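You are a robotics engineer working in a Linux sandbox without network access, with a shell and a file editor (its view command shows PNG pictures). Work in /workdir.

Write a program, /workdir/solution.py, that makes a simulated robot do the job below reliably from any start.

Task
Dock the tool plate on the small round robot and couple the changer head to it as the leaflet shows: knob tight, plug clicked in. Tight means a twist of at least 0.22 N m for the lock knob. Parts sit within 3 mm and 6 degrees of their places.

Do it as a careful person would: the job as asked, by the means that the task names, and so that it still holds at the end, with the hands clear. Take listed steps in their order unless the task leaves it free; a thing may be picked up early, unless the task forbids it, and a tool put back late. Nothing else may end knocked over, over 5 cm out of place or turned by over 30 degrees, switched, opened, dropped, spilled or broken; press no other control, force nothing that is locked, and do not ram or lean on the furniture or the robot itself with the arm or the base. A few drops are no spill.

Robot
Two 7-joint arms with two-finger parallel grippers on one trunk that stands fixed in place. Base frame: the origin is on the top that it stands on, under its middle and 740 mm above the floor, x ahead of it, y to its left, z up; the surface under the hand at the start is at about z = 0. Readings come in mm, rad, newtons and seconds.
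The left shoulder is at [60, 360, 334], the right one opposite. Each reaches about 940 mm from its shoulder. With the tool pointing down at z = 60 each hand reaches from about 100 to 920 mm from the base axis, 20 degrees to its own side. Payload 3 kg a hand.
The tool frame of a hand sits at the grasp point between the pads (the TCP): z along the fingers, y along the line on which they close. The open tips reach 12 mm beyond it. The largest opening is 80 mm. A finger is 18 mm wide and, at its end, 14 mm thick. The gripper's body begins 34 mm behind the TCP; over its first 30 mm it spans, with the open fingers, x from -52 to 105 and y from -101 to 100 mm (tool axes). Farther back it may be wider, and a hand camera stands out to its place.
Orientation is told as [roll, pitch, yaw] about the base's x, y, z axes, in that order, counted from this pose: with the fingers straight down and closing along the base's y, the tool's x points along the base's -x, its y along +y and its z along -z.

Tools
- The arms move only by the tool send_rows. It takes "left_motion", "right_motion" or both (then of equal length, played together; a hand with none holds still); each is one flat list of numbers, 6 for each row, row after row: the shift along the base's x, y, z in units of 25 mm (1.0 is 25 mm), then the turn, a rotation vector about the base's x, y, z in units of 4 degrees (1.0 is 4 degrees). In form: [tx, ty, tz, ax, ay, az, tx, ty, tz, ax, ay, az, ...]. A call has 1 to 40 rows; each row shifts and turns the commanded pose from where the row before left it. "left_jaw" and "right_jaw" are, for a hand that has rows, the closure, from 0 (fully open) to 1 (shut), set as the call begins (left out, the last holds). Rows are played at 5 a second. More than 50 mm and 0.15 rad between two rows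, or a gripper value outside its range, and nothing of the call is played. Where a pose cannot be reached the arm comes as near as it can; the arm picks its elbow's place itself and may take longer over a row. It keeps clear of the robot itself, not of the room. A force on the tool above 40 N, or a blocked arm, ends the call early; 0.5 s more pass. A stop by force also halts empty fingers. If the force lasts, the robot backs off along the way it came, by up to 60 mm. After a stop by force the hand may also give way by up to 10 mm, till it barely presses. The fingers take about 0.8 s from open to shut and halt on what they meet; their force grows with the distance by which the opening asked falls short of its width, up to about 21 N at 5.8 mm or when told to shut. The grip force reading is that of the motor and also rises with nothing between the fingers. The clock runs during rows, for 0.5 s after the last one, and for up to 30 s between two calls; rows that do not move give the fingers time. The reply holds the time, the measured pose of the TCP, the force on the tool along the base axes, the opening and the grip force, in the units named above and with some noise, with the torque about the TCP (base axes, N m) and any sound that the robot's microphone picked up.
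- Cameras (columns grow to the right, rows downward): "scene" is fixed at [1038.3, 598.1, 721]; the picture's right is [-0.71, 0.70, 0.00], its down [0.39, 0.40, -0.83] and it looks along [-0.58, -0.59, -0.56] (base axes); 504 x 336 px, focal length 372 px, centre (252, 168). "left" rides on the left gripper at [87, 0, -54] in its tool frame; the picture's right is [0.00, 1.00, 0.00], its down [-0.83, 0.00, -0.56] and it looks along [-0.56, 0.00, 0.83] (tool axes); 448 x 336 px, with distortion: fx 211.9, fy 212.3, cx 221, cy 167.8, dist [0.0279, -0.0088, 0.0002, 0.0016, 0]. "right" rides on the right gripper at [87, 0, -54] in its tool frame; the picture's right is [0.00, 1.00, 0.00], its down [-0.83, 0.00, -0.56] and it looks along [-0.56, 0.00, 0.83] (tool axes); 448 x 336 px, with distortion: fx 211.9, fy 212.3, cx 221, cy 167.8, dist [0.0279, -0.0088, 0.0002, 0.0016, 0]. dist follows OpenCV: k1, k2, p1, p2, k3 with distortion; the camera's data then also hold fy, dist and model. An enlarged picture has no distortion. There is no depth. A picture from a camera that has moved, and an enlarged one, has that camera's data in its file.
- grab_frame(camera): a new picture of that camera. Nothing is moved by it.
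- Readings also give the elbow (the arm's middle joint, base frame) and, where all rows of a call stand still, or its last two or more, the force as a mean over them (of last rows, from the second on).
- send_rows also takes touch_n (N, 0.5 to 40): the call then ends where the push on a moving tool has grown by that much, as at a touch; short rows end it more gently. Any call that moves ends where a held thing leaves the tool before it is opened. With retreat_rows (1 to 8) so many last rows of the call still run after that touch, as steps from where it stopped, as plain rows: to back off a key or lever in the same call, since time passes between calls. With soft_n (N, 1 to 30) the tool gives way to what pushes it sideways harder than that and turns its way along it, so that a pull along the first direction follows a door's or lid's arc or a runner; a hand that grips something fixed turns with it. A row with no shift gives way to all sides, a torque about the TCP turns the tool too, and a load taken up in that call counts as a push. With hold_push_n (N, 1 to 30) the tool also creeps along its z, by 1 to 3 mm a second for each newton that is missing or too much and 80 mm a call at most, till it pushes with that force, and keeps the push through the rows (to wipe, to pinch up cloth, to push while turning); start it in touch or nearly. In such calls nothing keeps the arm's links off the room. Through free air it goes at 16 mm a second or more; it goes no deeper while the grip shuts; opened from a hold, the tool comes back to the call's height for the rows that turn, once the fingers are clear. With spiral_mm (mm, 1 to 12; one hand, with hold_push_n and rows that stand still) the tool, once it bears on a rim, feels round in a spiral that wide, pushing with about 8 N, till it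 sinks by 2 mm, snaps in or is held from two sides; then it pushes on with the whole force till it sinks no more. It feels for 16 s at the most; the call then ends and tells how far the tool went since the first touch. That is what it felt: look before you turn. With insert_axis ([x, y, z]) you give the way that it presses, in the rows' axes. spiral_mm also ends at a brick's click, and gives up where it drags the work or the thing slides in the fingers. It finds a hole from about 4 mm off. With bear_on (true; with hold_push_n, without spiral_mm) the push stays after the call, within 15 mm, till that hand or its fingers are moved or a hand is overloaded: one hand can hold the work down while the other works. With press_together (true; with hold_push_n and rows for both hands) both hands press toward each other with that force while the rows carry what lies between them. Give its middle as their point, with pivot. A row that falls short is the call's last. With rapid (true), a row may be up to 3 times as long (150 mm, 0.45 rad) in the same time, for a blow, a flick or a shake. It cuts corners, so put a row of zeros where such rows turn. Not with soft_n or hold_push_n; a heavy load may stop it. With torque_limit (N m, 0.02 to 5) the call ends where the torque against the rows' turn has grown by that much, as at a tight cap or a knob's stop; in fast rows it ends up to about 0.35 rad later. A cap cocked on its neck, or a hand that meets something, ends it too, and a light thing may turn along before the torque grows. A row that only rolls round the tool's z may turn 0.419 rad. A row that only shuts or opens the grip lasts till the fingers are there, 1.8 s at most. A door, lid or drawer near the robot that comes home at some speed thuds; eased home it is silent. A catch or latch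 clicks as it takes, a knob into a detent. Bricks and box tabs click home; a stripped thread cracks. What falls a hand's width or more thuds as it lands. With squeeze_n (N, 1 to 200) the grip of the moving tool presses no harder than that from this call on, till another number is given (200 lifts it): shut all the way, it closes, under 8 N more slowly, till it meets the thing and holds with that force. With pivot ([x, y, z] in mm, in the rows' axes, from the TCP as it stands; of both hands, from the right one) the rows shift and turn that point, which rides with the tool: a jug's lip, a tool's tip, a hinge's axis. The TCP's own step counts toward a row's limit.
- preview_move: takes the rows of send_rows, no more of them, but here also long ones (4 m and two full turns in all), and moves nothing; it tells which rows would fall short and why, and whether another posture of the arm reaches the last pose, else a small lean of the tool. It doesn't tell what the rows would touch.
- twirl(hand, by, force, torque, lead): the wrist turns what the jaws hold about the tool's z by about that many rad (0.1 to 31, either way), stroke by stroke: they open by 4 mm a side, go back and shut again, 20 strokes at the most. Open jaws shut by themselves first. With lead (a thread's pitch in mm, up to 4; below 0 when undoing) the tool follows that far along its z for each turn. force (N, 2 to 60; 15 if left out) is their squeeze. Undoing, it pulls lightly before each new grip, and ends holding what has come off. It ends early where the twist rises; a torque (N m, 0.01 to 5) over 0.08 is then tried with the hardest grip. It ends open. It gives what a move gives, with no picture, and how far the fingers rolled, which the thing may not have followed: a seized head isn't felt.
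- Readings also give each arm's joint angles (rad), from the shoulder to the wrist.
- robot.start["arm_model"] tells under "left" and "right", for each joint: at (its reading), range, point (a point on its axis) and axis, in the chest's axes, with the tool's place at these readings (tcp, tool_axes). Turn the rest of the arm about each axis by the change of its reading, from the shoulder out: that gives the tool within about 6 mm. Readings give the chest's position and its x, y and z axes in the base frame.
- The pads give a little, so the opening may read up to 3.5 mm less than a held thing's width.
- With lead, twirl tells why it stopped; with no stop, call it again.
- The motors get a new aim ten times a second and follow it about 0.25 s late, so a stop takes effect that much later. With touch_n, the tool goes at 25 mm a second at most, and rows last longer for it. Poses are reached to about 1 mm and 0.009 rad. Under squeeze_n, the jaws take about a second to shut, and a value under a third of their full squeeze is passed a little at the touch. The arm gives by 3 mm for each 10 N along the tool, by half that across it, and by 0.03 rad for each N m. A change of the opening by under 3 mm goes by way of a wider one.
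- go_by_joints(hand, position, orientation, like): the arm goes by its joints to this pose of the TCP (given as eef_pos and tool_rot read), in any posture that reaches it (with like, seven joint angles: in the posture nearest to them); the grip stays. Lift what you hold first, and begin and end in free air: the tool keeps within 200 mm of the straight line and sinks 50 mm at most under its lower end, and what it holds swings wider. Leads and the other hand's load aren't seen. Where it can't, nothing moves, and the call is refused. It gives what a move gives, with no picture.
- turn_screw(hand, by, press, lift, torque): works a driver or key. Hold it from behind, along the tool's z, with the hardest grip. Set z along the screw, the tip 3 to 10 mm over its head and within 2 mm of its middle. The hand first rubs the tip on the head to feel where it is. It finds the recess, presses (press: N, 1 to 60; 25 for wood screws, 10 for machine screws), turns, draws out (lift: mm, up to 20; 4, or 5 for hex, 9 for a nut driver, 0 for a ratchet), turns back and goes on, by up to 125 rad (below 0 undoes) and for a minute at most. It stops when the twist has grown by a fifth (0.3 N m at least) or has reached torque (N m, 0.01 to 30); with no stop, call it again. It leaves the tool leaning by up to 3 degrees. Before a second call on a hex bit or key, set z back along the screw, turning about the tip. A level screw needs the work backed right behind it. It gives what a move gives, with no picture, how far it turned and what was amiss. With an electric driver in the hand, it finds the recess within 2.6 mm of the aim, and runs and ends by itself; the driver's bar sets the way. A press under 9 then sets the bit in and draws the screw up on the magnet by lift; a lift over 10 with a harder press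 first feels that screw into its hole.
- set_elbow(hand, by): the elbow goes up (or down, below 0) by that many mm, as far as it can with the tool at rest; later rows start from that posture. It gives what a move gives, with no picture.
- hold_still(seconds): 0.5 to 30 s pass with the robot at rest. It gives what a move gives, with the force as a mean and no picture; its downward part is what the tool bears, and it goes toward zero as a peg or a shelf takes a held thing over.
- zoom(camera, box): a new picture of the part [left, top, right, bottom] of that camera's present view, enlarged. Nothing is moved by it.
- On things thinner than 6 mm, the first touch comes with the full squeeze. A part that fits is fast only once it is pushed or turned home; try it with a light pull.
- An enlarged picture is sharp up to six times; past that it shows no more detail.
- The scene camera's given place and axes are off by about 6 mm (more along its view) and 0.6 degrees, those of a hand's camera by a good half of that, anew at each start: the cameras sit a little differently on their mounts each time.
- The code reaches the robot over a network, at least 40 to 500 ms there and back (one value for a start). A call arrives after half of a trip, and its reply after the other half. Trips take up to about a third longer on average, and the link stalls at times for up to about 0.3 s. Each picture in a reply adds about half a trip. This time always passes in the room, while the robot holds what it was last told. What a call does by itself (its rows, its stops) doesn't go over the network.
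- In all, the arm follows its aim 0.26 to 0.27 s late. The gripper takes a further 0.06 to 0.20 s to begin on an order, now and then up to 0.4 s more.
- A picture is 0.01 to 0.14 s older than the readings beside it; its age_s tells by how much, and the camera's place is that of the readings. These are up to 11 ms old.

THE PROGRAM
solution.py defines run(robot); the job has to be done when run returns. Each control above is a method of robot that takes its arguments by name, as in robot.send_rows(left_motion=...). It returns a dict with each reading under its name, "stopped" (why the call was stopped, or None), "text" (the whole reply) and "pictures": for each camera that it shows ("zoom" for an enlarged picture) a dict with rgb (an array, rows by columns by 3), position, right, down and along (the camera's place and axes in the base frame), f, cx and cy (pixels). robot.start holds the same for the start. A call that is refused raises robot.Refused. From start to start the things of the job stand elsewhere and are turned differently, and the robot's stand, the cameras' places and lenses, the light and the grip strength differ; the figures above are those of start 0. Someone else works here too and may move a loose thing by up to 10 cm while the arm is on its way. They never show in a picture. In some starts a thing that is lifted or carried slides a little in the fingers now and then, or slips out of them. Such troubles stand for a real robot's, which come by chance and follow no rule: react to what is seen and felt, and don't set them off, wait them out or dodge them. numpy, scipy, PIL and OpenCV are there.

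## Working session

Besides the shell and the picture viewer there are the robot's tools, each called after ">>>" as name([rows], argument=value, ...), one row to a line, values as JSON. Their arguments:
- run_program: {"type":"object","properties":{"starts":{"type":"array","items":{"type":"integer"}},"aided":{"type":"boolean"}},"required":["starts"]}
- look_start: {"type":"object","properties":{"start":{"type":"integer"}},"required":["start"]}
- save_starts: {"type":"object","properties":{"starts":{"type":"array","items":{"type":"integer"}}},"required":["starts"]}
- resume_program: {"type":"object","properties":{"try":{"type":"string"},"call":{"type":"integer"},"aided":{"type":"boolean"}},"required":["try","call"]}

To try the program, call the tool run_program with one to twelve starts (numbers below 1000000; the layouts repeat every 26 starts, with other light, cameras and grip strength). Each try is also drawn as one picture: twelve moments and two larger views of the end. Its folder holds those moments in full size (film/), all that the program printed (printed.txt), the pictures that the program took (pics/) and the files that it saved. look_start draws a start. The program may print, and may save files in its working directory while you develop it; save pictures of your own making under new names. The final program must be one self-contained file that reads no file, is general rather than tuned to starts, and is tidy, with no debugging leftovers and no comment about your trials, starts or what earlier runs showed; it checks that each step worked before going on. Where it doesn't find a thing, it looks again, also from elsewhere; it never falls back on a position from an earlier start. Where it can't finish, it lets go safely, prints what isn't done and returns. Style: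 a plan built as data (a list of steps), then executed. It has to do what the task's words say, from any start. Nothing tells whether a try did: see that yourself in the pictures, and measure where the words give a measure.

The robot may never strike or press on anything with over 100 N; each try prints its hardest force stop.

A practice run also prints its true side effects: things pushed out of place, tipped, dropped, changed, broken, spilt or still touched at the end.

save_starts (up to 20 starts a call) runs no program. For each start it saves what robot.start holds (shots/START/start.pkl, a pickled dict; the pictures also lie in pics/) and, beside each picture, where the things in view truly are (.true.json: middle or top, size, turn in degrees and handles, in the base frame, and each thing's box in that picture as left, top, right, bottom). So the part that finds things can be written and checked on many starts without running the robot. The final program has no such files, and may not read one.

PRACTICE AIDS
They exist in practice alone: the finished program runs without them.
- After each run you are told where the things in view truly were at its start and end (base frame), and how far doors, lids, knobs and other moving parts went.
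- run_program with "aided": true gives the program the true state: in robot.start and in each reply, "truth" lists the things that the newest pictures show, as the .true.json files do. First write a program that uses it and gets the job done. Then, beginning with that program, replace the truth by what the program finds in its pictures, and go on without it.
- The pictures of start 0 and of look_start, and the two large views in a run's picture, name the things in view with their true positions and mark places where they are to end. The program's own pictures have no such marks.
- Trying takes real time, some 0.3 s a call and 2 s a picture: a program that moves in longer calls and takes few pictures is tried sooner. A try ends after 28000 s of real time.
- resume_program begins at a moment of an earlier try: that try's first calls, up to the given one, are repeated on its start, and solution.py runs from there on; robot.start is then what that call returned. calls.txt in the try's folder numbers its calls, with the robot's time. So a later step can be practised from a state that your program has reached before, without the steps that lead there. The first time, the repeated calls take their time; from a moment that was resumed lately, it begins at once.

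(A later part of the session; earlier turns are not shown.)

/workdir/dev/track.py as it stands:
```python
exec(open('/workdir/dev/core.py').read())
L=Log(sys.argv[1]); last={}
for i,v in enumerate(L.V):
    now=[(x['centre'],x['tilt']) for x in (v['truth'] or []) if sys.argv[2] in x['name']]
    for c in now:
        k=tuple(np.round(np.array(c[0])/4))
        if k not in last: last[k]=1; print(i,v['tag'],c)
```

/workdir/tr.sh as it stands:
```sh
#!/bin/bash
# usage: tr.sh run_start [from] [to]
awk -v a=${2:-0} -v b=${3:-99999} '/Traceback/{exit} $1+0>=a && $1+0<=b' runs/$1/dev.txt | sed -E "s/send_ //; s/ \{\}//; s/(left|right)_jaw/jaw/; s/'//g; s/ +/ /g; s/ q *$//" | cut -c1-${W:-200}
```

```bash
cd /workdir; python3 dev/track.py 036_start46 "plate" | tail -5; python3 dev/track.py 036_start46 "head" | tail -5; W=175 ./tr.sh 036_start46 | sed -n '/FORCED DROP plate/,$p' | grep -vE " pic | recover| find | fetch |line_up|survey" | head -48
```

```text
0 prepare/find_work ([148.0, 142.0, 27.0], 0)
44 line_up/fetch/find ([185.0, 51.0, 17.0], 122)
51 fetch/pick/look_again ([185.0, 50.0, 17.0], 122)
0 prepare/find_work ([141.0, -87.0, 13.0], 0)
48 fetch/pick/look_again ([215.0, -154.0, 13.0], 0)
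 269.9 FORCED DROP plate [308. -0. 194. 62. -0.]
 269.9 r 3 {jaw: 0.8} [339.8, -24.8, 195.0] [0.3, -0.2, 39.4] F [0.4, -0.7, -0.1] w 16.4
 271.1 r 3 {jaw: 1.0} [340.0, -26.0, 195.1] [0.3, -0.2, 39.6] F [0.8, -0.4, 0.0] w 0.0
 272.4 TROUBLE approach forced
 272.4 TROUBLE set_in forced
 272.4 set_in plate
 272.4 r 2 {jaw: 0.0} [318.0, -37.4, 246.5] [-0.1, 0.0, 29.9] F [1.1, -0.4, -0.1] w 78.4
 273.8 inspect plate plate@[173.0, 31.1, 31.8] y-30.9 t122.0 s0.78
 273.8 r 4 {jaw: 0.0} [203.0, 51.8, 149.0] [-0.2, -0.1, 0.3] F [0.9, 0.3, -0.8] w 79.7
 277.1 => inspect plate@[172.5, 31.5, 31.8] y-31.5 t122.0 s0.74 cpu 1.1
 277.1 approach 55
 277.1 r 11 {jaw: 0.65} [188.0, 56.8, 71.1] [0.1, 50.1, 58.9] F [-0.9, -0.3, -0.5] w 27.6 q [0.9, 0.7, 0.4, 1.9, -0.0, 1.5, 0.3] 
 281.4 => approach right c103 [189.0, 58.0, 17.0, 59.0, 50.0] w8 dFalse cpu 0.1
 281.4 pick plate right c103 [189.0, 58.0, 17.0, 59.0, 50.0] w8 dFalse
 281.4 look_again plate
 281.4 => look_again plate@[173.0, 31.6, 31.8] y-31.5 t122.0 s0.70 cpu 0.1
 281.4 r 1 [189.5, 57.8, 64.2] [0.0, 50.0, 58.8] F [0.7, 0.1, 0.3] w 27.6
 282.6 r 10 {touch_n: 6} [188.5, 58.1, 60.6] [0.0, 50.0, 58.8] F [0.7, -0.1, 0.5] w 27.6 q TOUCH 
 283.8 TROUBLE pick stopped in row 3 (right hand): the force on the tool changed by as much as was asked; the commanded pose now lies on the rows line, as far along as the too
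 283.8 TROUBLE set_in stopped in row 3 (right hand): the force on the tool changed by as much as was asked; the commanded pose now lies on the rows line, as far along as the t
 283.8 r 6 {touch_n: 15} [188.1, 57.7, 115.1] [0.1, 49.9, 58.8] F [0.2, 0.8, 0.1] w 27.6
 286.7 set_in plate
 286.7 approach 55
 286.7 r 2 {jaw: 0.65} [189.7, 56.3, 73.0] [0.1, 36.1, 58.4] F [0.3, -0.9, -0.4] w 27.6
 288.3 => approach right c103 [188.0, 56.0, 17.0, 58.0, 36.0] w8 dFalse cpu 0.0
 288.3 pick plate right c103 [188.0, 56.0, 17.0, 58.0, 36.0] w8 dFalse
 288.3 look_again plate
 288.3 => look_again plate@[172.7, 31.1, 31.8] y-31.6 t122.0 s0.73 cpu 0.1
 288.3 r 1 [188.2, 55.1, 65.0] [0.1, 36.1, 58.4] F [0.2, 0.2, 0.4] w 27.6
 289.4 r 10 {touch_n: 6} [187.9, 55.2, 60.7] [0.1, 36.1, 58.4] F [0.5, 0.8, 0.5] w 27.8 q TOUCH 
 290.6 TROUBLE pick stopped in row 3 (right hand): the force on the tool changed by as much as was asked; the commanded pose now lies on the rows line, as far along as the too
 290.6 TROUBLE set_in stopped in row 3 (right hand): the force on the tool changed by as much as was asked; the commanded pose now lies on the rows line, as far along as the t
 290.6 r 6 {touch_n: 15} [187.7, 55.9, 116.0] [0.2, 36.1, 58.4] F [-0.1, -0.3, 0.3] w 27.8
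 293.5 set_in plate
 293.5 approach 55
 293.5 park right 35
 293.5 r 15 [541.9, -361.8, 472.5] [0.2, -0.3, 90.0] F [-0.1, -0.5, -0.7] w 27.8 q [0.4, -0.3, -0.3, 2.0, -0.1, 1.4, -1.5] 
 297.6 go_by l 0 {hand: left, position: [512.5894497189756, 195.5898741802223, 469.28000000000003], orientation: [-0.0005994126721002857, -0.0009003908997207155, -1.9193041547
 299.5 go_by l 0 {hand: left, position: [512.5894497189756, 195.5898741802223, 469.28000000000003], orientation: [-0.0005994126721002857, -0.0009003908997207155, -1.9193041547
 300.4 l 2 {jaw: 0.65} [484.7, 186.4, 435.2] [0.2, 4.3, -95.7] F [-0.4, 0.3, -0.8] w 27.9
 301.5 go_by l 0 {hand: left, position: [485.3966017725348, 184.78088592512262, 435.8727674223044], orientation: [0.000898489301622174, 0.07282906837497416, -1.673083679920063
 302.5 go_by l 0 {hand: left, position: [485.3966017725348, 184.78088592512262, 435.8727674223044], orientation: [0.000898489301622174, 0.07282906837497416, -1.673083679920063
 303.4 l 2 {jaw: 0.65} [459.9, 172.3, 402.9] [0.2, 8.2, -81.7] F [0.1, -0.1, -0.4] w 27.9
 304.5 go_by l 0 {hand: left, position: [459.13058874178654, 172.4988599240897, 402.9995348446088], orientation: [0.0012007322880615012, 0.14418710122062395, -1.42845109408377
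 305.4 go_by l 0 {hand: left, position: [459.13058874178654, 172.4988599240897, 402.9995348446088], orientation: [0.0012007322880615012, 0.14418710122062395, -1.42845109408377
 306.3 l 2 {jaw: 0.65} [433.0, 160.1, 368.3] [0.1, 12.8, -67.8] F [0.2, -0.5, -0.8] w 27.9
 307.4 go_by l 0 {hand: left, position: [432.2345757110383, 160.78683392305675, 369.4363022669132], orientation: [0.0005987926212301931, 0.21914393219944883, -1.18412260326385
 308.4 go_by l 0 {hand: left, position: [432.2345757110383, 160.78683392305675, 369.4363022669132], orientation: [0.0005987926212301931, 0.21914393219944883, -1.18412260326385
```

```bash
cd /workdir; W=165 ./tr.sh 036_start168 | sed -n '/other way round/,$p' | grep -vE " pic | recover| find | fetch |line_up|survey" | sed -n '4,44p'
```

```text
 368.5 r 6 {touch_n: 15} [458.3, -59.0, 226.6] [-0.1, -35.7, -153.1] F [-0.4, 0.6, 0.0] w 54.8
 371.6 set_in pin 2
 371.6 approach 55
 371.6 r 4 {jaw: 0.36} [458.6, -59.1, 170.4] [0.1, -14.9, -138.4] F [0.5, -1.0, 0.0] w 51.1
 373.9 => approach right c155 [458.0, -59.0, 116.0, 222.0, -15.0] w31.466251762801367 dFalse cpu 0.0
 373.9 pick pin 2 right c155 [458.0, -59.0, 116.0, 222.0, -15.0] w31.466251762801367 dFalse
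 373.9 look_again pin 2
 373.9 => look_again pin@[458.7, -41.9, 106.0] y-3.0 t90.0 s0.63 cpu 0.1
 373.9 r 1 [457.6, -59.6, 162.2] [0.1, -14.9, -137.9] F [0.4, 0.1, -0.4] w 51.1
 374.9 r 10 {touch_n: 6} [457.5, -58.7, 115.6] [0.1, -14.9, -137.9] F [-0.5, 0.5, 0.3] w 51.1
 377.5 look_again pin 2
 377.5 => look_again pin@[458.6, -41.7, 106.0] y-3.0 t90.0 s0.71 cpu 0.1
 377.5 r 1 [457.5, -58.7, 115.8] [0.1, -14.9, -137.9] F [0.6, -1.1, 0.3] w 51.1
 378.5 r 1 [458.0, -60.1, 115.6] [-0.1, -15.3, -138.3] F [1.0, -0.7, 0.1] w 51.1
 379.3 r 3 {jaw: 1.0} [457.9, -59.5, 115.8] [0.0, -15.1, -138.2] F [-0.7, 0.8, -0.8] w 10.3
 380.9 r 3 [457.3, -60.6, 171.2] [0.0, -15.1, -138.1] F [0.4, -0.8, -0.3] w 10.3
 382.1 set_down pin 2
 382.1 approach 30
 382.1 park left 35
 382.1 l 14 [632.6, 259.3, 468.9] [0.0, 0.2, -10.0] F [0.2, -0.6, 0.0] w 79.8 q [0.2, 0.1, 0.0, 1.6, 0.0, 1.4, 0.0] 
 386.4 r 13 [496.2, 30.0, 170.6] [-0.3, -15.0, 133.2] F [0.5, 0.4, -0.6] w 10.3 q [1.3, 0.4, -0.6, 2.0, 0.7, 0.9, -2.1] 
 389.7 go_by r 0 {hand: right, position: [495.92355810301643, 30.01220071505655, 170.86002829031722], orientation: [-0.001501040044063151, -0.2632645364216315, 2.322
 391.1 go_by r 0 {hand: right, position: [495.92355810301643, 30.01220071505655, 170.86002829031722], orientation: [-0.001501040044063151, -0.2632645364216315, 2.322
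 392.4 r 17 [550.1, 157.7, 170.3] [0.1, -15.2, 7.2] F [0.2, 0.1, -0.4] w 10.3 q [1.3, 0.7, -0.6, 1.7, 0.3, 0.7, 0.6] 
 396.6 go_by r 0 {hand: right, position: [549.9268609304423, 157.55337680865486, 170.77002829031719], orientation: [0.0006002595897296181, -0.2642787996985396, 0.124
 397.8 go_by r 0 {hand: right, position: [549.9268609304423, 157.55337680865486, 170.77002829031719], orientation: [0.0006002595897296181, -0.2642787996985396, 0.124
 399.1 r 7 [560.1, 180.2, 46.1] [0.2, -15.3, -15.0] F [-0.6, 0.7, -0.5] w 10.3
 401.1 => approach right c2 [559.0, 180.0, 16.0, -15.0, -15.0] wNone dTrue cpu 0.4
 401.1 r 18 {touch_n: 3} [559.4, 180.1, 18.9] [0.1, -15.2, -15.0] F [-0.5, -0.5, 1.4] w 10.3 q [0.9, 1.0, -0.1, 1.4, -0.3, 0.6, 1.3] TOUCH 
 404.9 let_go 
 404.9 r 3 {jaw: 0.72} [559.4, 180.0, 18.8] [0.1, -15.2, -15.0] F [-0.3, 0.6, -0.1] w 22.5
 406.1 r 3 [559.7, 180.1, 74.3] [0.1, -15.2, -14.9] F [-0.6, -0.4, -0.1] w 22.5
 407.2 park right 35
 407.2 r 14 [640.2, -360.8, 329.1] [-0.1, 0.0, -0.3] F [0.2, -0.2, -0.7] w 22.5 q [0.2, 0.1, -0.2, 2.0, 0.0, 1.1, -0.0] 
 410.9 l 6 {jaw: 0.0} [537.3, 180.5, 248.1] [0.0, 0.1, -0.3] F [-0.1, -0.3, 0.0] w 79.8
 412.9 inspect pin 2 pin@[536.2, 187.0, 6.0] y74.0 t90.0 s0.72
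 412.9 l 3 {jaw: 0.0} [572.1, 183.6, 139.4] [0.0, 0.3, -0.3] F [-0.6, 0.2, -0.3] w 79.8
 416.3 => inspect pin@[536.2, 185.9, 6.0] y74.9 t90.0 s0.78 cpu 0.4
 416.3 approach 55
 416.3 l 13 {jaw: 0.6} [569.4, 181.4, 107.9] [-0.2, -11.9, -94.3] F [0.8, -0.1, -0.2] w 32.1 q [-0.3, 0.4, 0.5, 2.3, 0.0, 0.5, -1.4] 
 420.3 go_by l 0 {hand: left, position: [568.7356160764211, 181.30868845886445, 107.24641576995789], orientation: [-0.001199343184021373, -0.20891344546849844, -1.64
```

```bash
cd /workdir; ls; wc -l src/*.py; cat build.sh; cat tr.sh
```

```text
build.sh
dev
main.py
mont.py
pics
runs
shots
solution.py
src
src_012
src_013
src_015
src_016
src_017
src_022
src_025
src_027
src_029
src_031
src_032
src_033
src_036
start0
tr.sh
v
   119 src/1_geometry.py
   237 src/2_shapes.py
   523 src/3_vision.py
   246 src/4_arm.py
   430 src/5_plan.py
   647 src/6_job.py
  2202 total
#!/bin/bash
cd /workdir; cat src/*.py > main.py
if [ "$1" = final ]; then cp main.py solution.py; else cat main.py dev/wrap.py $1 > solution.py; fi
python3 -c "exec(open('main.py').read())" && wc -l main.py
#!/bin/bash
# usage: tr.sh run_start [from] [to]
awk -v a=${2:-0} -v b=${3:-99999} '/Traceback/{exit} $1+0>=a && $1+0<=b' runs/$1/dev.txt | sed -E "s/send_ //; s/ \{\}//; s/(left|right)_jaw/jaw/; s/'//g; s/ +/ /g; s/ q *$//" | cut -c1-${W:-200}
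```

```bash
cd /workdir; cat src/5_plan.py
```

```text
# ------------------------------------------------------------------------------------ planning

@dataclass(frozen=True)
class Grip:
    """A way to hold a part: its width there, and how far above its foot the fingertips end.

    `across` is the part's axis along which the fingers close, unless they close on something round.
    A rough grip on a fallen part, perhaps at some skew, serves only to move the part to where there is more room.
    """
    width: float
    tips: float
    across: int = None
    cost: float = 0
    rough: bool = False
    skew: float = 0

    @property
    def opening(self):
        return self.width + 20


GRIPS = {
    "blue post": [Grip(20, 16), Grip(10, 38.5, cost=25)],
    "orange post": [Grip(20, 16), Grip(7, 38.5, cost=25)],
    "plate": [Grip(8, 24), Grip(54, 9.5, across=1, cost=15)],
    "pin": [Grip(12, 15.5)],
    "head": [Grip(54, 4, across=1), Grip(26, 13, across=2)],
    "knob": [Grip(35, 3)],
    "plug": [Grip(18, 15)],
}
SET_DOWN_TIPS = {"plate": tipped([0, 25, -25, 48, -48]), "head": tipped([0], [90]) + tipped([90, -90, 180]),
                 "knob": tipped([0, 20, 35, 50, 90, 110, 180])}
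YAWS = np.arange(0, 360, 15)
PITCH_TIERS = ((0,), (15, -15, 25, -25), (5, -5, 10, -10, 30, -30, 36, -36, 43, 50))
TUMBLING_PITCHES = (-25, 50)
FINGER_TIP = np.array([9, 0, 12])
HOVER = 55
DETOUR = 90
ROUGH_COST = 140
FAILURE_COST = 50
OVERHANG = 15
LINK_GAP = 20
ARM_GAP = 35


@dataclass(order=True)
class Choice:
    """A hand state for an arm, with what goes with it."""
    cost: float
    arm: Arm = field(compare=False)
    state: np.ndarray = field(compare=False)
    opening: float = field(default=None, compare=False)
    grip: Grip = field(default=None, compare=False)
    direct: bool = field(default=True, compare=False)
    shift: np.ndarray = field(default=None, compare=False)
    slack: np.ndarray = field(default=None, compare=False)


def ranked(costs, arm, states, **details):
    return sorted(Choice(cost, arm, state, **details) for cost, state in zip(costs, states) if np.isfinite(cost))


def raised(states, height):
    return np.asarray(states, float) + [0, 0, height, 0, 0]


def in_hand(part, tool):
    """The part as it lies in the tool's frame. A round part is spun about its axis to face the fingers."""
    held = inverse(tool) @ part.pose
    if part.name in ROUND_PARTS:
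        across = unit(np.cross((0, 1, 0) if abs(held[1, 2]) < 0.98 else UP, held[:3, 2]))
        held[:3, :2] = np.c_[across, np.cross(held[:3, 2], across)]
    return part.at(held)


def gripped(part, tool, grip):
    """As in_hand, once the fingers have drawn the part to their middle and squared it with their pads."""
    held = in_hand(part, tool)
    spot = moved(held.pose, grip.tips * UP)
    skew = 0 if grip.rough or grip.across == 2 else np.degrees(np.arcsin(held.pose[1, 2]))
    hinge = unit(np.cross((0, 1, 0), held.pose[:3, 2]))
    return held.at(nudge(np.r_[spot * (1, 0, 1), skew * hinge]) @ pose(-spot) @ held.pose)


def lean(held):
    """The angle between a held part's axis and the hand's."""
    return angle_between(held.pose[:3, 2], -UP)


def grips_on(part):
    """The grips in which the fingers close level. A fallen part may also be gripped roughly."""
    steep_axis = 1 if abs(part.pose[2, 1]) > 0.6 else 2
    grips = [grip for grip in GRIPS[part.name] if grip.across != steep_axis]
    if part.name in ROUND_PARTS and not upright(part):
        return grips[:1] + [Grip(np.ptp(part.shape.corners @ pose(roll=skew)[:3, 1]), part.shape.middle[2], skew=skew,
                                 cost=ROUGH_COST, rough=True) for skew in range(-75, 91, 15)]
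    if tilt_of(part) > 50 and part.name == "head" and not on_end(part):
        return grips + [replace(grips[0], cost=ROUGH_COST, rough=True)]
    return grips


def grasp_states(part, grip, pitches):
    """Hand states from which the fingers close on a part, and nothing else of the hand touches it.

    For a fallen part, they are pitched so that the hand can turn it back, or stand the head on its flat end.
    """
    axis, heights = part.pose[:3, 2], part.skin[:, 2]
    facing = heading(axis) + grip.skew if grip.across is None else heading(part.pose[:3, grip.across]) + 90
    yaws = YAWS if grip.across is None and abs(axis[2]) > 0.95 else (facing, facing + 180)
    states = np.array([[0, 0, 0, yaw, pitch] for yaw in yaws for pitch in pitches], float)
    if on_end(part):
        states[:, 4] += 90 * np.sign(np.cos(np.radians(states[:, 3] - heading(axis))))
    turns = tool_poses(states)[:, :3, :3]
    along, down = (np.abs(vector @ turns) @ FINGER_TIP for vector in (axis, UP))
    if grip.rough or grip.across == 2:
        states[:, :3] = np.r_[part.middle[:2], max(part.middle[2], heights.max() - FINGER_TIP[2])]
    else:
        states[:, :3] = moved(part.pose, (grip.tips + along)[:, None] * UP)
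    states[:, 2] = np.maximum(states[:, 2], heights.min() + down + 2)
    usable = hand_shape(round(grip.opening)).distance((part.skin - states[:, None, :3]) @ turns).min(1) > 2
    if grip.rough:
        aside = direction(facing) * np.clip(np.ptp(part.skin @ direction(facing)) / 2 - 4, 7, 11)
        return np.vstack([states[usable] + np.r_[side * aside, 0, 0] for side in (0, 1, -1)])
    if part.name == "head" and (grip.across == 2 or axis[2] < -0.5):
        return states[usable & (turns[:, :, 2] @ part.pose[:3, 0] > 0.4)]
    if axis[2] < -0.95:
        return states[usable & np.isin(states[:, 4], TUMBLING_PITCHES)]
    return states[usable & (turns[:, :, 2] @ axis < 0.02) & (turns[:, 2, 2] < -0.2)]


class World:
    """What stands where, and which hand states and paths keep clear of it."""

    def __init__(self, arms):
        self.arms, self.things, self.failures = arms, {}, []
        self.fixtures = [Thing("mast", pose())] + [Thing("arm base", pose(arm.shoulder * (1, 1, 0))) for arm in arms]
        self.table = self.known_free = np.zeros((0, 2))
        self.note_free(np.vstack([arm.silhouette() for arm in arms] + [thing.skin for thing in self.fixtures]))

    def others(self, *skip):
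        return [thing for key, thing in self.things.items() if key not in skip] + self.fixtures

    def skins(self, *skip):
        return np.vstack([thing.skin for thing in self.others(*skip)])

    def note_free(self, points):
        """No wall stands between points that lie inside the room."""
        self.known_free = hull_of(self.known_free, points[:, :2])

    def beyond(self, points, *areas):
        """How far points lie outside the outline of some areas."""
        sides = ConvexHull(np.vstack(areas)).equations
        return (points[..., :2] @ sides[:, :2].T + sides[:, 2]).max(-1)

    def overhang(self, balls):
        """How far postures reach past the table's edge, where a wall may stand."""
        return np.maximum((self.beyond(balls, self.table, self.known_free) + BALL_RADII).max(1), 0)

    @staticmethod
    def link_gaps(arm, balls, points):
        """For each posture, how far the forearm stays from points other than those of its own base."""
        foreign = KDTree(points[length(points[:, :2] - arm.shoulder[:2]) > 190], balanced_tree=False)
        return (foreign.query(balls[:, FOREARM], distance_upper_bound=130)[0] - BALL_RADII[FOREARM]).min(1)

    def rate(self, arm, states, opening, skip=(), held=None, margin=2.5, most_overhang=np.inf):
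        """A cost for each hand state: infinite if out of reach or closer to something than the margin."""
        joints, reached = arm.solve(states)
        slack = np.minimum(joints - arm.limits[:, 0], arm.limits[:, 1] - joints) - [0, 0, 0, 0.04, 0, 0, 0.06]
        slack = np.c_[slack, joints[:, 3] - 0.5]
        balls, tools, hand = arm.balls(joints), tool_poses(states), hand_shape(round(opening))
        overhang = self.overhang(balls)
        crowding = np.maximum(190 - (length(balls - arm.shoulder * (1, -1, 1)) - BALL_RADII).min(1), 0)
        cost = 30 * np.maximum(0.35 - slack, 0).sum(1) + 0.4 * overhang + 0.004 * crowding ** 2
        cost[~reached | (slack.min(1) < 0.03) | (overhang > most_overhang)] = np.inf
        points = self.skins(*skip)
        link_gaps, margins = self.link_gaps(arm, balls, points), np.broadcast_to(margin, len(states))
        for i in np.flatnonzero(np.isfinite(cost)):
            back, tool = inverse(tools[i]), tools[i]
            near = moved(back, points[length(points - moved(tool, (0, 0, -60))) < 175])
            gap = min(hand.distance(near).min(initial=50), link_gaps[i],
                      (hand.distance(moved(back, balls[i, UPPER_ARM])) - BALL_RADII[UPPER_ARM]).min())
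            if held is not None:
                gap = min(gap, held.distance(near).min(initial=50), moved(tool, held.skin)[:, 2].min())
            floor = moved(tool, hand.corners)[:, 2].min()
            cost[i] += np.inf if gap < margins[i] or floor < 1.2 else 0.03 * max(25 - gap, 0) ** 2
        return cost

    def rate_descent(self, arm, states, opening, skip=(), margin=2.5):
        """As rate, for states that are entered from straight above. Those like one that failed cost more."""
        cost = self.rate(arm, states, opening, skip, margin=margin)
        usable = np.isfinite(cost)
        if usable.any():
            cost[usable] += 0.5 * self.rate(arm, raised(states[usable], HOVER), opening, skip)
        for failure in self.failures:
            alike = (np.abs(states - failure.state) < (20, 20, 20, 35, 8)).all(1)
            cost += FAILURE_COST * alike * (failure.arm is arm)
        return cost

    def effort(self, arm, states, active):
        """A small cost for the way to these states, for waking the other arm, and for crowding it."""
        change, crossing = states - arm.state, np.maximum(-np.sign(arm.shoulder[1]) * states[:, 1], 0)
        return 0.004 * length(change[:, :3]) + 0.012 * np.abs(change[:, 3]) + 8 * (arm is not active) + 0.07 * crossing

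    def hidden_share(self, points, state, skip=()):
        """The share of some points that other things hide from the camera."""
        eye = (tool_poses(state)[0] @ CAMERA_IN_TOOL)[:3, 3]
        return np.any([thing.hides(points, eye) for thing in self.others(*skip)], axis=0).mean()

    def placings(self, arm, key, held, grip, seat, margin=2.5):
        """Ways to put a held part at a pose, the cheapest first."""
        tools = [seat @ pose(yaw=yaw) @ inverse(held.pose) for yaw in (YAWS if held.name in ROUND_PARTS else [0])]
        states = [state_of(tool) for tool in tools if abs(tool[2, 1]) < 0.15 and tool[2, 2] < -0.3]
        if not states:
            return []
        states = arm.unwound(states)
        off_centre = np.abs(states[:, 3] - arm.azimuth(states) - arm.roll_sign * np.degrees(arm.limits[6].mean()))
        return ranked(self.rate_descent(arm, states, grip.width + 12, [key], margin) + 0.015 * off_centre, arm, states)

    def grasps(self, key, seat, active, most_lean=90):
        """Ways to grip a part, counting what it then costs to seat it or to set it down in between."""
        part, choices, endings = self.things[key], [], {}
        spots = part.skin[::len(part.skin) // 20 + 1]
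        for pitches in PITCH_TIERS:
            for grip, arm in itertools.product(grips_on(part), self.arms):
                states = arm.unwound(grasp_states(part, grip, pitches))
                if not len(states) or (choices and min(choices).cost < grip.cost + 15):
                    continue
                cost = self.rate_descent(arm, states, grip.opening, [key]) + grip.cost
                cost += self.effort(arm, states, active) + 0.45 * np.abs(states[:, 4]) * upright(part)
                if grip.rough:
                    cost += 0.5 * length(states[:, :2] - part.middle[:2])
                    choices += ranked(cost, arm, states, opening=grip.opening, grip=grip, direct=False)[:3]
                    continue
                for choice in ranked(cost, arm, states, opening=grip.opening, grip=grip)[:12]:
                    held = gripped(part, tool_poses(choice.state)[0], grip)
                    kind = (arm.side, grip, *(held.pose[:3, :3].round(1).ravel() + 0.0))
                    if kind not in endings:
                        placings = self.placings(arm, key, held, grip, seat) if lean(held) < most_lean else []
                        endings[kind] = placings[0].cost if placings else np.inf
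                    choice.direct = endings[kind] < DETOUR
                    choice.cost += 0.1 * lean(held) + min(endings[kind], DETOUR)
                    for height in (0, HOVER):
                        choice.cost += 20 * self.hidden_share(spots, raised(choice.state, height), [key])
                    choices.append(choice)
            if choices and min(choices).cost < 30:
                break
        return sorted(choices)

    def free_places(self, arm, key):
        """Poses on the open table at which an arm could set a part down: the most upright first, then the roomiest.

        The plate and the knob right themselves from a tilt.
        """
        part, centre = self.things[key], self.things["round robot"].pose[:3, 3] * (1, 1, 0)
        places = np.array([centre + radius * direction(yaw) for radius in (230, 290, 350, 410) for yaw in YAWS])
        places = places[length(places - arm.shoulder * (1, 1, 0)) < 820]
        room = np.minimum(KDTree(self.skins(key)[:, :2]).query(places[:, :2])[0], -self.beyond(places, self.table))
        awkward = np.min([np.abs(length(places - each.shoulder * (1, 1, 0)) - 520) for each in self.arms], axis=0)
        order = np.argsort(0.05 * length(places - part.pose[:3, 3]) + 0.1 * awkward - np.minimum(room, 130))
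        places = [places[i] for i in order if room[i] > min(part.shape.radius + 25, 100)][:8]
        tips = tipped([0]) if upright(part) else SET_DOWN_TIPS.get(part.name, tipped([0, 90]))
        return [pose(place) @ rest for tip in tips for place in places
                for rest in rest_poses(part.name, [tip])[::10 if tip[2, 2] > 0.99 else 5]]

    def with_thing(self, key, thing):
        """A copy of the world in which one thing stands elsewhere."""
        world = copy.copy(self)
        world.things = {**self.things, key: thing}
        return world

    def slides(self, key, seat, active):
        """For each way to slide a part: its direction, and the distances after which it can be gripped, with costs."""
        part, points = self.things[key], self.skins(key)
        for forward in (direction(heading(part.pose[:3, 0]) + turn) for turn in (90, -90, 180, 0)):
            ends = []
            for distance in (35, 55, 80, 110, 140):
                there = part.at(pose(distance * forward) @ part.pose)
                if there.distance(points).min() < min(12, part.distance(points).min() - 2) or not self.bears(there):
                    break
                grasps = self.with_thing(key, there).grasps(key, seat, active)
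                ends += [(grasp.cost + 0.1 * distance, distance) for grasp in grasps[:1]]
            yield forward, sorted(ends)[:3]

    def pushes(self, key, seat, active):
        """Ways to push a flat part, low down and with shut fingers, till it can be gripped."""
        part, choices, opening = self.things[key], [], 0.1
        level = part.skin[:, 2].min() + 3
        for forward, ends in self.slides(key, seat, active):
            behind = part.middle + ((part.skin[part.skin[:, 2] > level] - part.middle) @ forward).min() * forward
            for arm, gap in itertools.product(self.arms if ends else (), (17, 23, 30)):
                states = arm.unwound([[*(behind - gap * forward), heading(forward) + yaw, pitch]
                                      for yaw in (0, 90, 180, 270) for pitch in range(-28, 50, 7)])
                states[:, 2] = level + np.abs(tool_poses(states)[:, 2, :3]) @ FINGER_TIP
                cost = self.rate_descent(arm, states, opening) + self.effort(arm, states, active)
                cost += 0.2 * np.abs(states[:, 4])
                states, cost = states[np.isfinite(cost)], cost[np.isfinite(cost)]
                for end_cost, distance in ends if len(states) else ():
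                    shift = (distance + gap - 14) * forward
                    way_cost = np.max([self.rate_descent(arm, states + np.r_[share * shift, 0, 0], opening, [key])
                                       for share in (0.33, 0.67, 1)], axis=0)
                    choices += ranked(cost + way_cost + end_cost, arm, states, opening=opening, shift=shift,
                                      slack=(gap - 12) * forward)
        return sorted(choices)

    def bears(self, thing):
        """Whether a thing is well inside the edge of the table, or of the round robot if it is up there."""
        if thing.skin[:, 2].min() > 50:
            return length((thing.skin - self.things["round robot"].middle)[:, :2]).max() < 105
        return self.beyond(thing.skin, self.table).max() < -30

    def viewpoints(self, arms, active, target, distance, skip=(), yaws=YAWS[::2], pitches=(0, -15, 20)):
        """Hand states from which the camera sees a point unhindered, above and beside the fingers."""
        choices, spots = [], target + circle(25, 8, 6)
        for arm in arms:
            states = np.array([[0, 0, 0, yaw, pitch] for yaw in yaws for pitch in pitches], float)
            cameras = tool_poses(states) @ CAMERA_IN_TOOL
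            states[:, :3] = target - distance * cameras[:, :3, :3] @ unit(np.array([0, -0.25, 1])) - cameras[:, :3, 3]
            states = arm.unwound(states)
            cost = self.rate(arm, states, 80, margin=20, most_overhang=OVERHANG)
            for choice in ranked(cost + self.effort(arm, states, active) + 0.15 * np.abs(states[:, 4]), arm, states):
                choice.cost += 60 * self.hidden_share(spots, choice.state, skip)
                choices.append(choice)
        return sorted(choices)

    def routes(self, arm, goal, opening, skip=(), held=None):
        """Clear paths to a state, one state for each row. Tight or winding ones only if there are no others."""
        start, goal, found = arm.commanded, np.array(goal, float), []
        most_overhang = self.overhang(arm.postures([start, goal])).max() + OVERHANG

        def costs(states, margin=9):
            from_ends = np.minimum(length(states[:, :2] - start[:2]), length(states[:, :2] - goal[:2]))
            return self.rate(arm, states, opening, skip, held, np.minimum(1 + from_ends / 3, margin), most_overhang)

        for paths, margin in ((self.plain_paths(arm, start, goal), 22), (self.plain_paths(arm, start, goal), 9),
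                              (self.winding_paths(start, goal, costs), 9)):
            for path in paths:
                states = spaced(path, 35 if held or margin < 22 else 45)[1:]
                cost = costs(states, margin)
                if np.isfinite(cost).all():
                    found.append((cost.max() + 0.3 * len(states), states))
                    if cost.max() < max(cost[0], cost[-1]) + 4 or len(found) > 5:
                        break
            if found:
                break
        return [states for _, states in sorted(found, key=lambda pair: pair[0])]

    def plain_paths(self, arm, start, goal):
        """Straight there, or up, across and down."""
        yield [start, goal]
        for height, eased in itertools.product((max(start[2], goal[2]), 170, 240, 320, 410), (False, True)):
            if height >= max(start[2], goal[2]) - (60 if height > 400 else 0):
                ends = [self.eased(arm, state) if eased else state.copy() for state in (start, goal)]
                ends[0][2] = ends[1][2] = height
                yield [start, *ends, goal]
                yield [start, *self.arc(arm, *ends), goal]

    @staticmethod
    def winding_paths(start, goal, costs):
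        """The shortest clear path through a web of states picked at random, if there is one."""
        chance = np.random.default_rng(0)
        scatter = chance.normal(size=(900, 5)) * chance.uniform(0.2, 1.5, (900, 1)) * (90, 90, 130, 40, 15)
        scatter[:, 2] = np.abs(scatter[:, 2])
        shares = chance.uniform(-0.4, 1.4, (900, 1)).clip(0, 1)
        nodes = np.vstack([start, goal, start + shares * (goal - start) + scatter])
        cost = np.r_[0, 0, costs(nodes[2:])]
        nodes, cost = nodes[np.isfinite(cost)], cost[np.isfinite(cost)]
        links = length((nodes[:, None] - nodes) / (35, 35, 35, 12, 7)) ** 1.3 * (20 + cost[:, None] + cost)
        for _ in range(40):
            before, chain = dijkstra(links, indices=1, return_predecessors=True)[1], [0]
            while before[chain[-1]] >= 0:
                chain.append(before[chain[-1]])
            if chain[-1] != 1:
                return
            legs = [spaced(nodes[[a, b]], 35)[1:] for a, b in zip(chain, chain[1:])]
            blocked = np.repeat(np.arange(len(legs)), [len(leg) for leg in legs])[np.isinf(costs(np.vstack(legs)))]
            if not len(blocked):
                yield nodes[chain]
                return
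            for leg in blocked:
                links[chain[leg], chain[leg + 1]] = links[chain[leg + 1], chain[leg]] = 0

    def other(self, arm):
        return self.arms[arm is self.arms[0]]

    def rows_on_course(self, arm, states):
        """How many rows of a path the arm can play before its elbow strays far, or toward something."""
        planned, actual, points = arm.solve(states)[0], arm.track(states), self.skins()

        def clearances(joints):
            balls = arm.balls(joints)
            return np.c_[self.link_gaps(arm, balls, points), self.gap_between(balls, self.other(arm).posture),
                         OVERHANG + LINK_GAP - self.overhang(balls)]

        astray = (clearances(actual) < np.minimum(clearances(planned) - 3, LINK_GAP)).any(1)
        return np.r_[astray | (np.abs(actual - planned)[:, 2] > 0.6), True].argmax()

    @staticmethod
    def eased(arm, state):
        """A state in the same direction from the shoulder, at a comfortable reach."""
        reach = np.clip(length(state[:2] - arm.shoulder[:2]), 390, 660)
        return np.r_[(arm.shoulder + reach * direction(arm.azimuth(state)))[:2], state[2:4], 0]

    @staticmethod
    def arc(arm, start, end):
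        """States from one to another, swinging round the shoulder."""
        polar = [np.r_[length(state[:2] - arm.shoulder[:2]), arm.azimuth(state), state[2:]] for state in (start, end)]
        return [np.r_[(arm.shoulder + each[0] * direction(each[1]))[:2], each[2:]] for each in np.linspace(*polar, 5)]

    @staticmethod
    def gap_between(first_balls, second_balls):
        """For each posture of the first arm, its least distance from any posture of the second."""
        others, radii = second_balls.reshape(-1, 3), np.tile(BALL_RADII, len(second_balls))
        return np.array([((cdist(balls, others) - radii).min(1) - BALL_RADII).min() for balls in first_balls])

    def parkings(self, arm, needed, wanted, least_gap):
        """States in which an idle arm leaves room for postures that the other one needs, and may want later."""
        states = np.array([[*(arm.shoulder + reach * direction(azimuth))[:2], z, azimuth + twist, 0]
                           for reach in (290, 380, 480, 580) for azimuth in range(-90, 91, 10) for z in (330, 470)
                           for twist in (0, 90, -90)])
        balls = arm.postures(states)
        gap = self.gap_between(balls, needed)
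        states, balls, gap = (values[gap > least_gap] for values in (states, balls, gap))
        if not len(states):
            return []
        cost = self.rate(arm, states, arm.opening, margin=25, most_overhang=OVERHANG) + self.effort(arm, states, arm)
        cost += 0.15 * np.maximum(130 - gap, 0) + 0.5 * np.maximum(40 - gap, 0)
        cost += 0.15 * np.maximum(130 - self.gap_between(balls, wanted), 0)
        return ranked(cost, arm, states)
```

```bash
cd /workdir; sed -n 1,330p src/6_job.py
```

```text
# ----------------------------------------------------------------------------------------- job

@dataclass(frozen=True)
class Step:
    """Bring a part to its seat on a base.

    `seat` is where its foot ends up, `depth` how far it sinks to get there, and `proud` how far
    above the seat it comes to rest before it is screwed or pressed home.
    """
    action: str
    part: str
    base: str
    seat: tuple
    depth: float
    proud: float = 0


PLAN = [
    Step("set_in", "blue post", "round robot", (-38, 0, 88), 12),
    Step("set_in", "orange post", "round robot", (38, 0, 88), 12),
    Step("set_in", "plate", "round robot", (0, 0, 124), 13),
    Step("set_in", "pin 1", "plate", (*PIN_HOLES[0], 4), 12),
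    Step("set_in", "pin 2", "plate", (*PIN_HOLES[1], 4), 12),
    Step("set_in", "head", "plate", (0, 0, 16), 38),
    Step("screw_on", "knob", "head", (0, 0, 26), 12, proud=8),
    Step("click_in", "plug", "head", (64, 0, 16), 10, proud=4),
]
SEARCH_ORDER = ("holder", "plate", "head", "knob", "plug", "blue post", "orange post", "pin 1", "pin 2")
ATTEMPTS = 12
TRIES_PER_GRIP = 2
SURE = 0.5
THREAD_PITCH = 1.25
SNUG_TWIST, LEAST_TWIST, AIMED_TWIST = 0.15, 0.26, 0.35
HOLD_DOWN = 8


def kind_of(key):
    return key.rstrip(" 12")


class Job:
    """Carries out the plan, checking each step by touch and by eye."""

    def __init__(self, robot):
        readings = dict(robot.start)
        self.arms = [Arm(robot, side, readings) for side in ("left", "right")]
        self.scene = Camera(robot, "scene")
        self.world = World(self.arms)
        self.things = self.world.things
        self.held = self.held_key = self.grip = None
        self.last_seen, self.mirages, self.on_thread, self.setbacks = {}, [], False, 0

    # Getting about.

    def travel(self, arm, goal, opening=None, onward=None):
        """Take a clear path to a state, from which another can be reached. False if there is none."""
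        held = self.held if arm is self.arm else None
        for states in self.world.routes(arm, goal, opening or arm.opening, [self.held_key], held)[:2]:
            last_leg = np.zeros((0, 5)) if onward is None else spaced([goal, onward], 30)[1:]
            whole = np.vstack([states, last_leg])
            self.make_room(arm, whole)
            if arm.can_play(whole):
                self.arm = arm
                if not self.follow(arm, states, opening):
                    raise Trouble("the arm fell short of its goal")
                if len(last_leg) and self.world.rows_on_course(arm, last_leg) < len(last_leg):
                    arm.square_up()
                return True
        return False

    def follow(self, arm, states, opening=None):
        """Play a path, bringing the elbow back whenever it strays. False if the arm falls short."""
        while len(states):
            count = self.world.rows_on_course(arm, states)
            if count < min(3, len(states)):
                arm.square_up()
                count = max(self.world.rows_on_course(arm, states), 2)
            risky = self.world.overhang(arm.postures(states[:count])) > 2 * OVERHANG
            count = np.r_[risky != risky[0], True].argmax()
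            self.checked(arm.play(states[:count], opening, **({"touch_n": 10} if risky[0] else {})))
            if length(arm.state[:3] - states[count - 1, :3]) > 10:
                return False
            states = states[count:]
        self.world.note_free(arm.silhouette(OVERHANG + 5))
        return True

    def visit(self, viewpoints):
        """Go to the best viewpoint that can be got to. False if there is none."""
        return any(self.travel(choice.arm, choice.state, 80) for choice in viewpoints[:6])

    def approach(self, choices, height):
        """Go to some height above the best choice that can be got to, and return it. The others count as failures."""
        for choice in choices[:8]:
            self.world.failures.append(choice)
            if self.travel(choice.arm, raised(choice.state, height), choice.opening, choice.state):
                return self.world.failures.pop()
        return None

    def make_room(self, arm, states):
        """Take the other arm, as far as can be, clear of these states and of the way on to the work."""
        over_work = arm.unwound([[*self.centre[:2], 220, yaw, 0] for yaw in (0, 90, 180, 270)])
        onward = np.linspace(np.r_[states[-1, :2], 240, states[-1, 3:]], over_work[0], 5)
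        idle, needed, wanted = self.world.other(arm), arm.postures(states), arm.postures([*onward, *over_work])
        gap, later_gap = (self.world.gap_between(idle.posture, balls)[0] for balls in (needed, wanted))
        if min(gap, later_gap) < ARM_GAP and not self.park(idle, needed, wanted, ARM_GAP) and gap < ARM_GAP - 15:
            self.park(idle, needed, wanted, gap + 12)

    def park(self, arm, needed, wanted, least_gap):
        """Take an empty hand out of the way of some postures of the other arm. False if there is no way out."""
        standing = self.world.other(arm).posture
        passing_gap = min(least_gap, self.world.gap_between(arm.posture, standing)[0] - 15)
        for choice in self.world.parkings(arm, needed, wanted, least_gap)[:6]:
            for route in self.world.routes(arm, choice.state, arm.opening, [self.held_key]):
                if self.world.gap_between(arm.postures(route), standing).min() > passing_gap and arm.can_play(route):
                    self.follow(arm, route)
                    if self.world.gap_between(arm.posture, needed)[0] < ARM_GAP:
                        arm.square_up()
                    return True
        return False

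    def holds(self):
        return abs(self.arm.opening - self.grip.width) < 4.5

    def checked(self, reply):
        if self.held and not self.holds():
            raise Trouble(f"the {self.held_key} has left the fingers")
        if reply["stopped"]:
            raise Trouble(reply["stopped"])

    def rise(self):
        self.checked(self.arm.shift(HOVER * UP, 20))

    # Looking.

    def overviews(self):
        """Wide pictures: from where the cameras are, then from each hand as it turns round higher up."""
        yield [self.scene.take(), *(arm.look() for arm in self.arms)]
        for arm, turn in itertools.product(self.arms, (-140, -70, 0, 70, 140)):
            start = arm.commanded
            goal = arm.unwound([*start[:2], 400, arm.azimuth(start) + turn, 0])
            self.checked(arm.play(spaced([start, np.r_[goal[:3], start[3:]], goal], 30)[1:], touch_n=10))
            yield [arm.look()]

    def find_work(self):
        """Note where the round robot stands, with more doubt of a place that failed. Returns the pictures."""
        failed = self.centre if self.things else np.full(3, np.inf)
        self.things.clear()
        overviews, drums = [], []
        for views in self.overviews():
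            overviews += views
            for drum in itertools.chain(*map(find_drums, views)):
                drum.score -= 0.3 * (length(drum.pose[:3, 3] - failed) < 60)
                drums.append(drum)
            if any(drum.score > SURE for drum in drums):
                break
        if not drums:
            raise Trouble("the round robot is not to be seen")
        self.things["round robot"] = max(drums, key=by_score)
        return overviews

    def prepare(self):
        """Find the round robot, survey the table round it, and tune both hand cameras on its rings."""
        overviews = self.find_work()
        self.world.note_free(overviews[0].eye[None])
        for view in overviews:
            self.note_table(view)
        self.arm = min(self.arms, key=lambda arm: abs(length(self.centre - arm.shoulder * (1, 1, 0)) - 500))
        views = [view for azimuth in self.compass(4) for view in self.survey(azimuth)]
        self.note_leaflet(overviews + views)
        for arm in (self.arm, self.world.other(self.arm)):
            self.calibrate(arm)
        self.note_leaflet(overviews[1:] + views, self.things.get("leaflet"))
        for key in SEARCH_ORDER:
            self.things.update({key: part for part in self.sightings(key, views)[:1] if part.score > SURE})

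    @property
    def centre(self):
        return self.things["round robot"].pose[:3, 3] * (1, 1, 0)

    def compass(self, count):
        """Directions all round, in an order that the wrist can follow without unwinding."""
        azimuths = [self.arm.unwound([*self.centre, 360 * i / count, 0])[3] for i in range(count)]
        return sorted(azimuths, key=lambda yaw: yaw * np.sign(np.mean(azimuths) - self.arm.state[3] + 1e-6))

    def panorama(self, viewpoints):
        """Two pictures side by side from the best of some viewpoints."""
        if not self.visit(viewpoints):
            return []
        views = [self.arm.look_at_pixel((column, 0), 1.75) for column in (0, self.arm.camera.size[0])]
        for view in views:
            self.note_table(view)
        return views

    def survey(self, azimuth, radius=270, distance=480):
        """Pictures of the table, looking outward from the round robot."""
        target, yaws = self.centre + radius * direction(azimuth), azimuth + np.array([0, -20, 20])
        return self.panorama(self.world.viewpoints(self.arms, self.arm, target, distance, (), yaws, (0, 12, -12)))

    def note_table(self, view):
        """Widen the known table by what a picture shows of it, less the doubt that grows with distance."""
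        for border in table_region(view):
            points = view.at_height(border[::4, 0], 0)
            doubt = 5 + 0.012 * length(points - view.eye) ** 2 / view.eye[2]
            points += doubt[:, None] * unit(self.centre - points)
            self.world.table = hull_of(self.world.table, points[doubt < 60, :2])

    def note_leaflet(self, views, known=None):
        others = self.world.others("leaflet")
        leaflet = known or find_leaflet(views, self.centre, others)
        if leaflet:
            self.things["leaflet"] = refine(leaflet, views, [10, 10, 0, 0, 0, 3], others, reaches=(6, 3))

    def calibrate(self, arm):
        """Look at the rings from several sides to learn how the camera sits on the hand."""
        known, top = self.things["round robot"], self.centre + 100 * UP
        for distance in (300, 380, 250):
            if self.visit(self.world.viewpoints([arm], arm, top, distance, ["round robot"])):
                views = [arm.look(top, 150)]
                found = find_rings(self.centre, views[0])
                if found:
                    break
        else:
            raise Trouble("the round robot's rings are not to be seen")
        top = moved(found.pose, 100 * UP)
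        for azimuth, distance, pitch in zip(self.compass(4), (150, 210, 150, 210), (0, 20, 20, 0)):
            if self.visit(self.world.viewpoints([arm], arm, top, distance, yaws=azimuth + np.array([0, -25, 25]),
                                                pitches=(pitch, pitch - 15))):
                views.append(arm.look(top, 65))
        found = tune_camera(found, views)
        if found.score < SURE:
            raise Trouble("the camera could not be tuned on the rings")
        if known.name == "drum":
            self.things["round robot"] = found
        else:
            arm.set_bias(known.pose[:3, 3] - found.pose[:3, 3])

    def sightings(self, key, views, may_lie=False, guess=None):
        """Where these pictures may show a part, the likeliest first. Places where a grip found nothing count less."""
        others, found = self.world.others(key), []
        for view in views:
            fits = [refound(guess, view, 5, others)] if guess else []
            for fit in fits + search(kind_of(key), view, others, may_lie):
                doubt = 0.1 * sum(length(fit.middle - place) < 15 for place in self.mirages)
                found.append(doubted(fit, doubt + (0.25 * dullness(fit, view) if fit.name == "pin" else 0)))
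        return best_first(found)

    def forget(self, key):
        if key in self.things:
            self.last_seen[key] = self.things.pop(key).middle

    def dismiss(self, key):
        """Forget a part, and trust sightings at that place less."""
        self.mirages.append(self.things[key].middle)
        self.forget(key)

    def outlooks(self, key):
        """Pictures from more and more places: where the part was last seen, then all round."""
        if key in self.last_seen:
            target = self.last_seen[key] * (1, 1, 0)
            for distance, yaws in ((320, YAWS[::2]), (400, self.arm.state[3] + np.array([120, 150, 180, 210, 240]))):
                yield self.panorama(self.world.viewpoints(self.arms, self.arm, target, distance, ["round robot"], yaws))
        for count, radius, distance in ((4, 200, 480), (7, 170, 340), (7, 430, 400)):
            for azimuth in self.compass(count):
                if self.world.beyond(self.centre + radius * direction(azimuth), self.world.table) < 0:
                    yield self.survey(azimuth, radius, distance)

    def guesses(self, step):
        """Where a missing part may be: in its seat if it was lost there, else where pictures suggest."""
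        seat = self.seat_of(step) @ pose(step.proud * UP)
        if step.part in self.last_seen and length((self.last_seen[step.part] - seat[:3, 3])[:2]) < 15:
            yield Thing(kind_of(step.part), seat)
        tried = []
        for views in self.outlooks(step.part):
            for guess in self.sightings(step.part, views, may_lie=True):
                if guess.score > 0.33 and all(length(guess.middle - place) > 20 for place in tried):
                    tried.append(guess.middle)
                    yield guess

    def inspect(self, key, guess):
        """Take a close look at where a part may be, and note how it rests there. False if it is not there."""
        world = self.world.with_thing(key, guess)
        if not self.visit(world.viewpoints(self.arms, self.arm, guess.middle, 200, [key])):
            return False
        view = self.arm.look(guess.middle, min(guess.shape.radius, 70) + 30)
        found = [part for part in self.sightings(key, [view], True, guess) if part.score > SURE]
        for part in found[:1]:
            if part.name == "pin" and on_edge(part):
                part = tip_ahead(refound(part, view, 5, world.others(key)), view)
            self.things[key] = part
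        return bool(found)

    def find(self, step):
        """Make sure that a part's place is known."""
        if step.part not in self.things and not any(self.inspect(step.part, guess) for guess in self.guesses(step)):
            self.mirages.clear()
            raise DeadEnd(f"the {step.part} is not to be seen")

    def look_again(self, key):
        """Measure a loose part from close by, unless it is hidden. One that has gone is forgotten."""
        part, others = self.things[key], self.world.others(key)
        view = self.arm.look(part.middle, min(part.shape.radius, 70) + 22)
        if visible_share(part, view, others) > 0.3:
            part = self.things[key] = refound(part, view, 14, others)
            reverse = refound(end_for_end(part), view, 5, others) if on_edge(part) else part
            if reverse.score > max(part.score + 0.08, SURE):
                self.things[key] = reverse
                raise Trouble(f"the {key} lies the other way round")
            if part.score < 0.45:
                self.dismiss(key)
                raise Trouble(f"the {key} is not where it was")
        return part

    def look_in_hand(self):
        """Measure how the held part lies in the fingers. Returns the picture."""
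        tool = self.arm.tool
        part = self.held.at(tool @ self.held.pose)
        view = self.arm.look(part.middle, min(part.shape.radius, 40) + 18)
        view.hand.shape = hand_shape(round(max(self.arm.opening, self.grip.width + 1)), False)
        part = fit_in_hand(part, view, tool)
        if part.score < 0.25:
            raise Trouble(f"the {self.held_key} cannot be made out in the fingers")
        self.held = in_hand(part, tool)
        return view

    # Picking up and setting down.

    def seat_of(self, step):
        return self.things[step.base].pose @ pose(step.seat)
```

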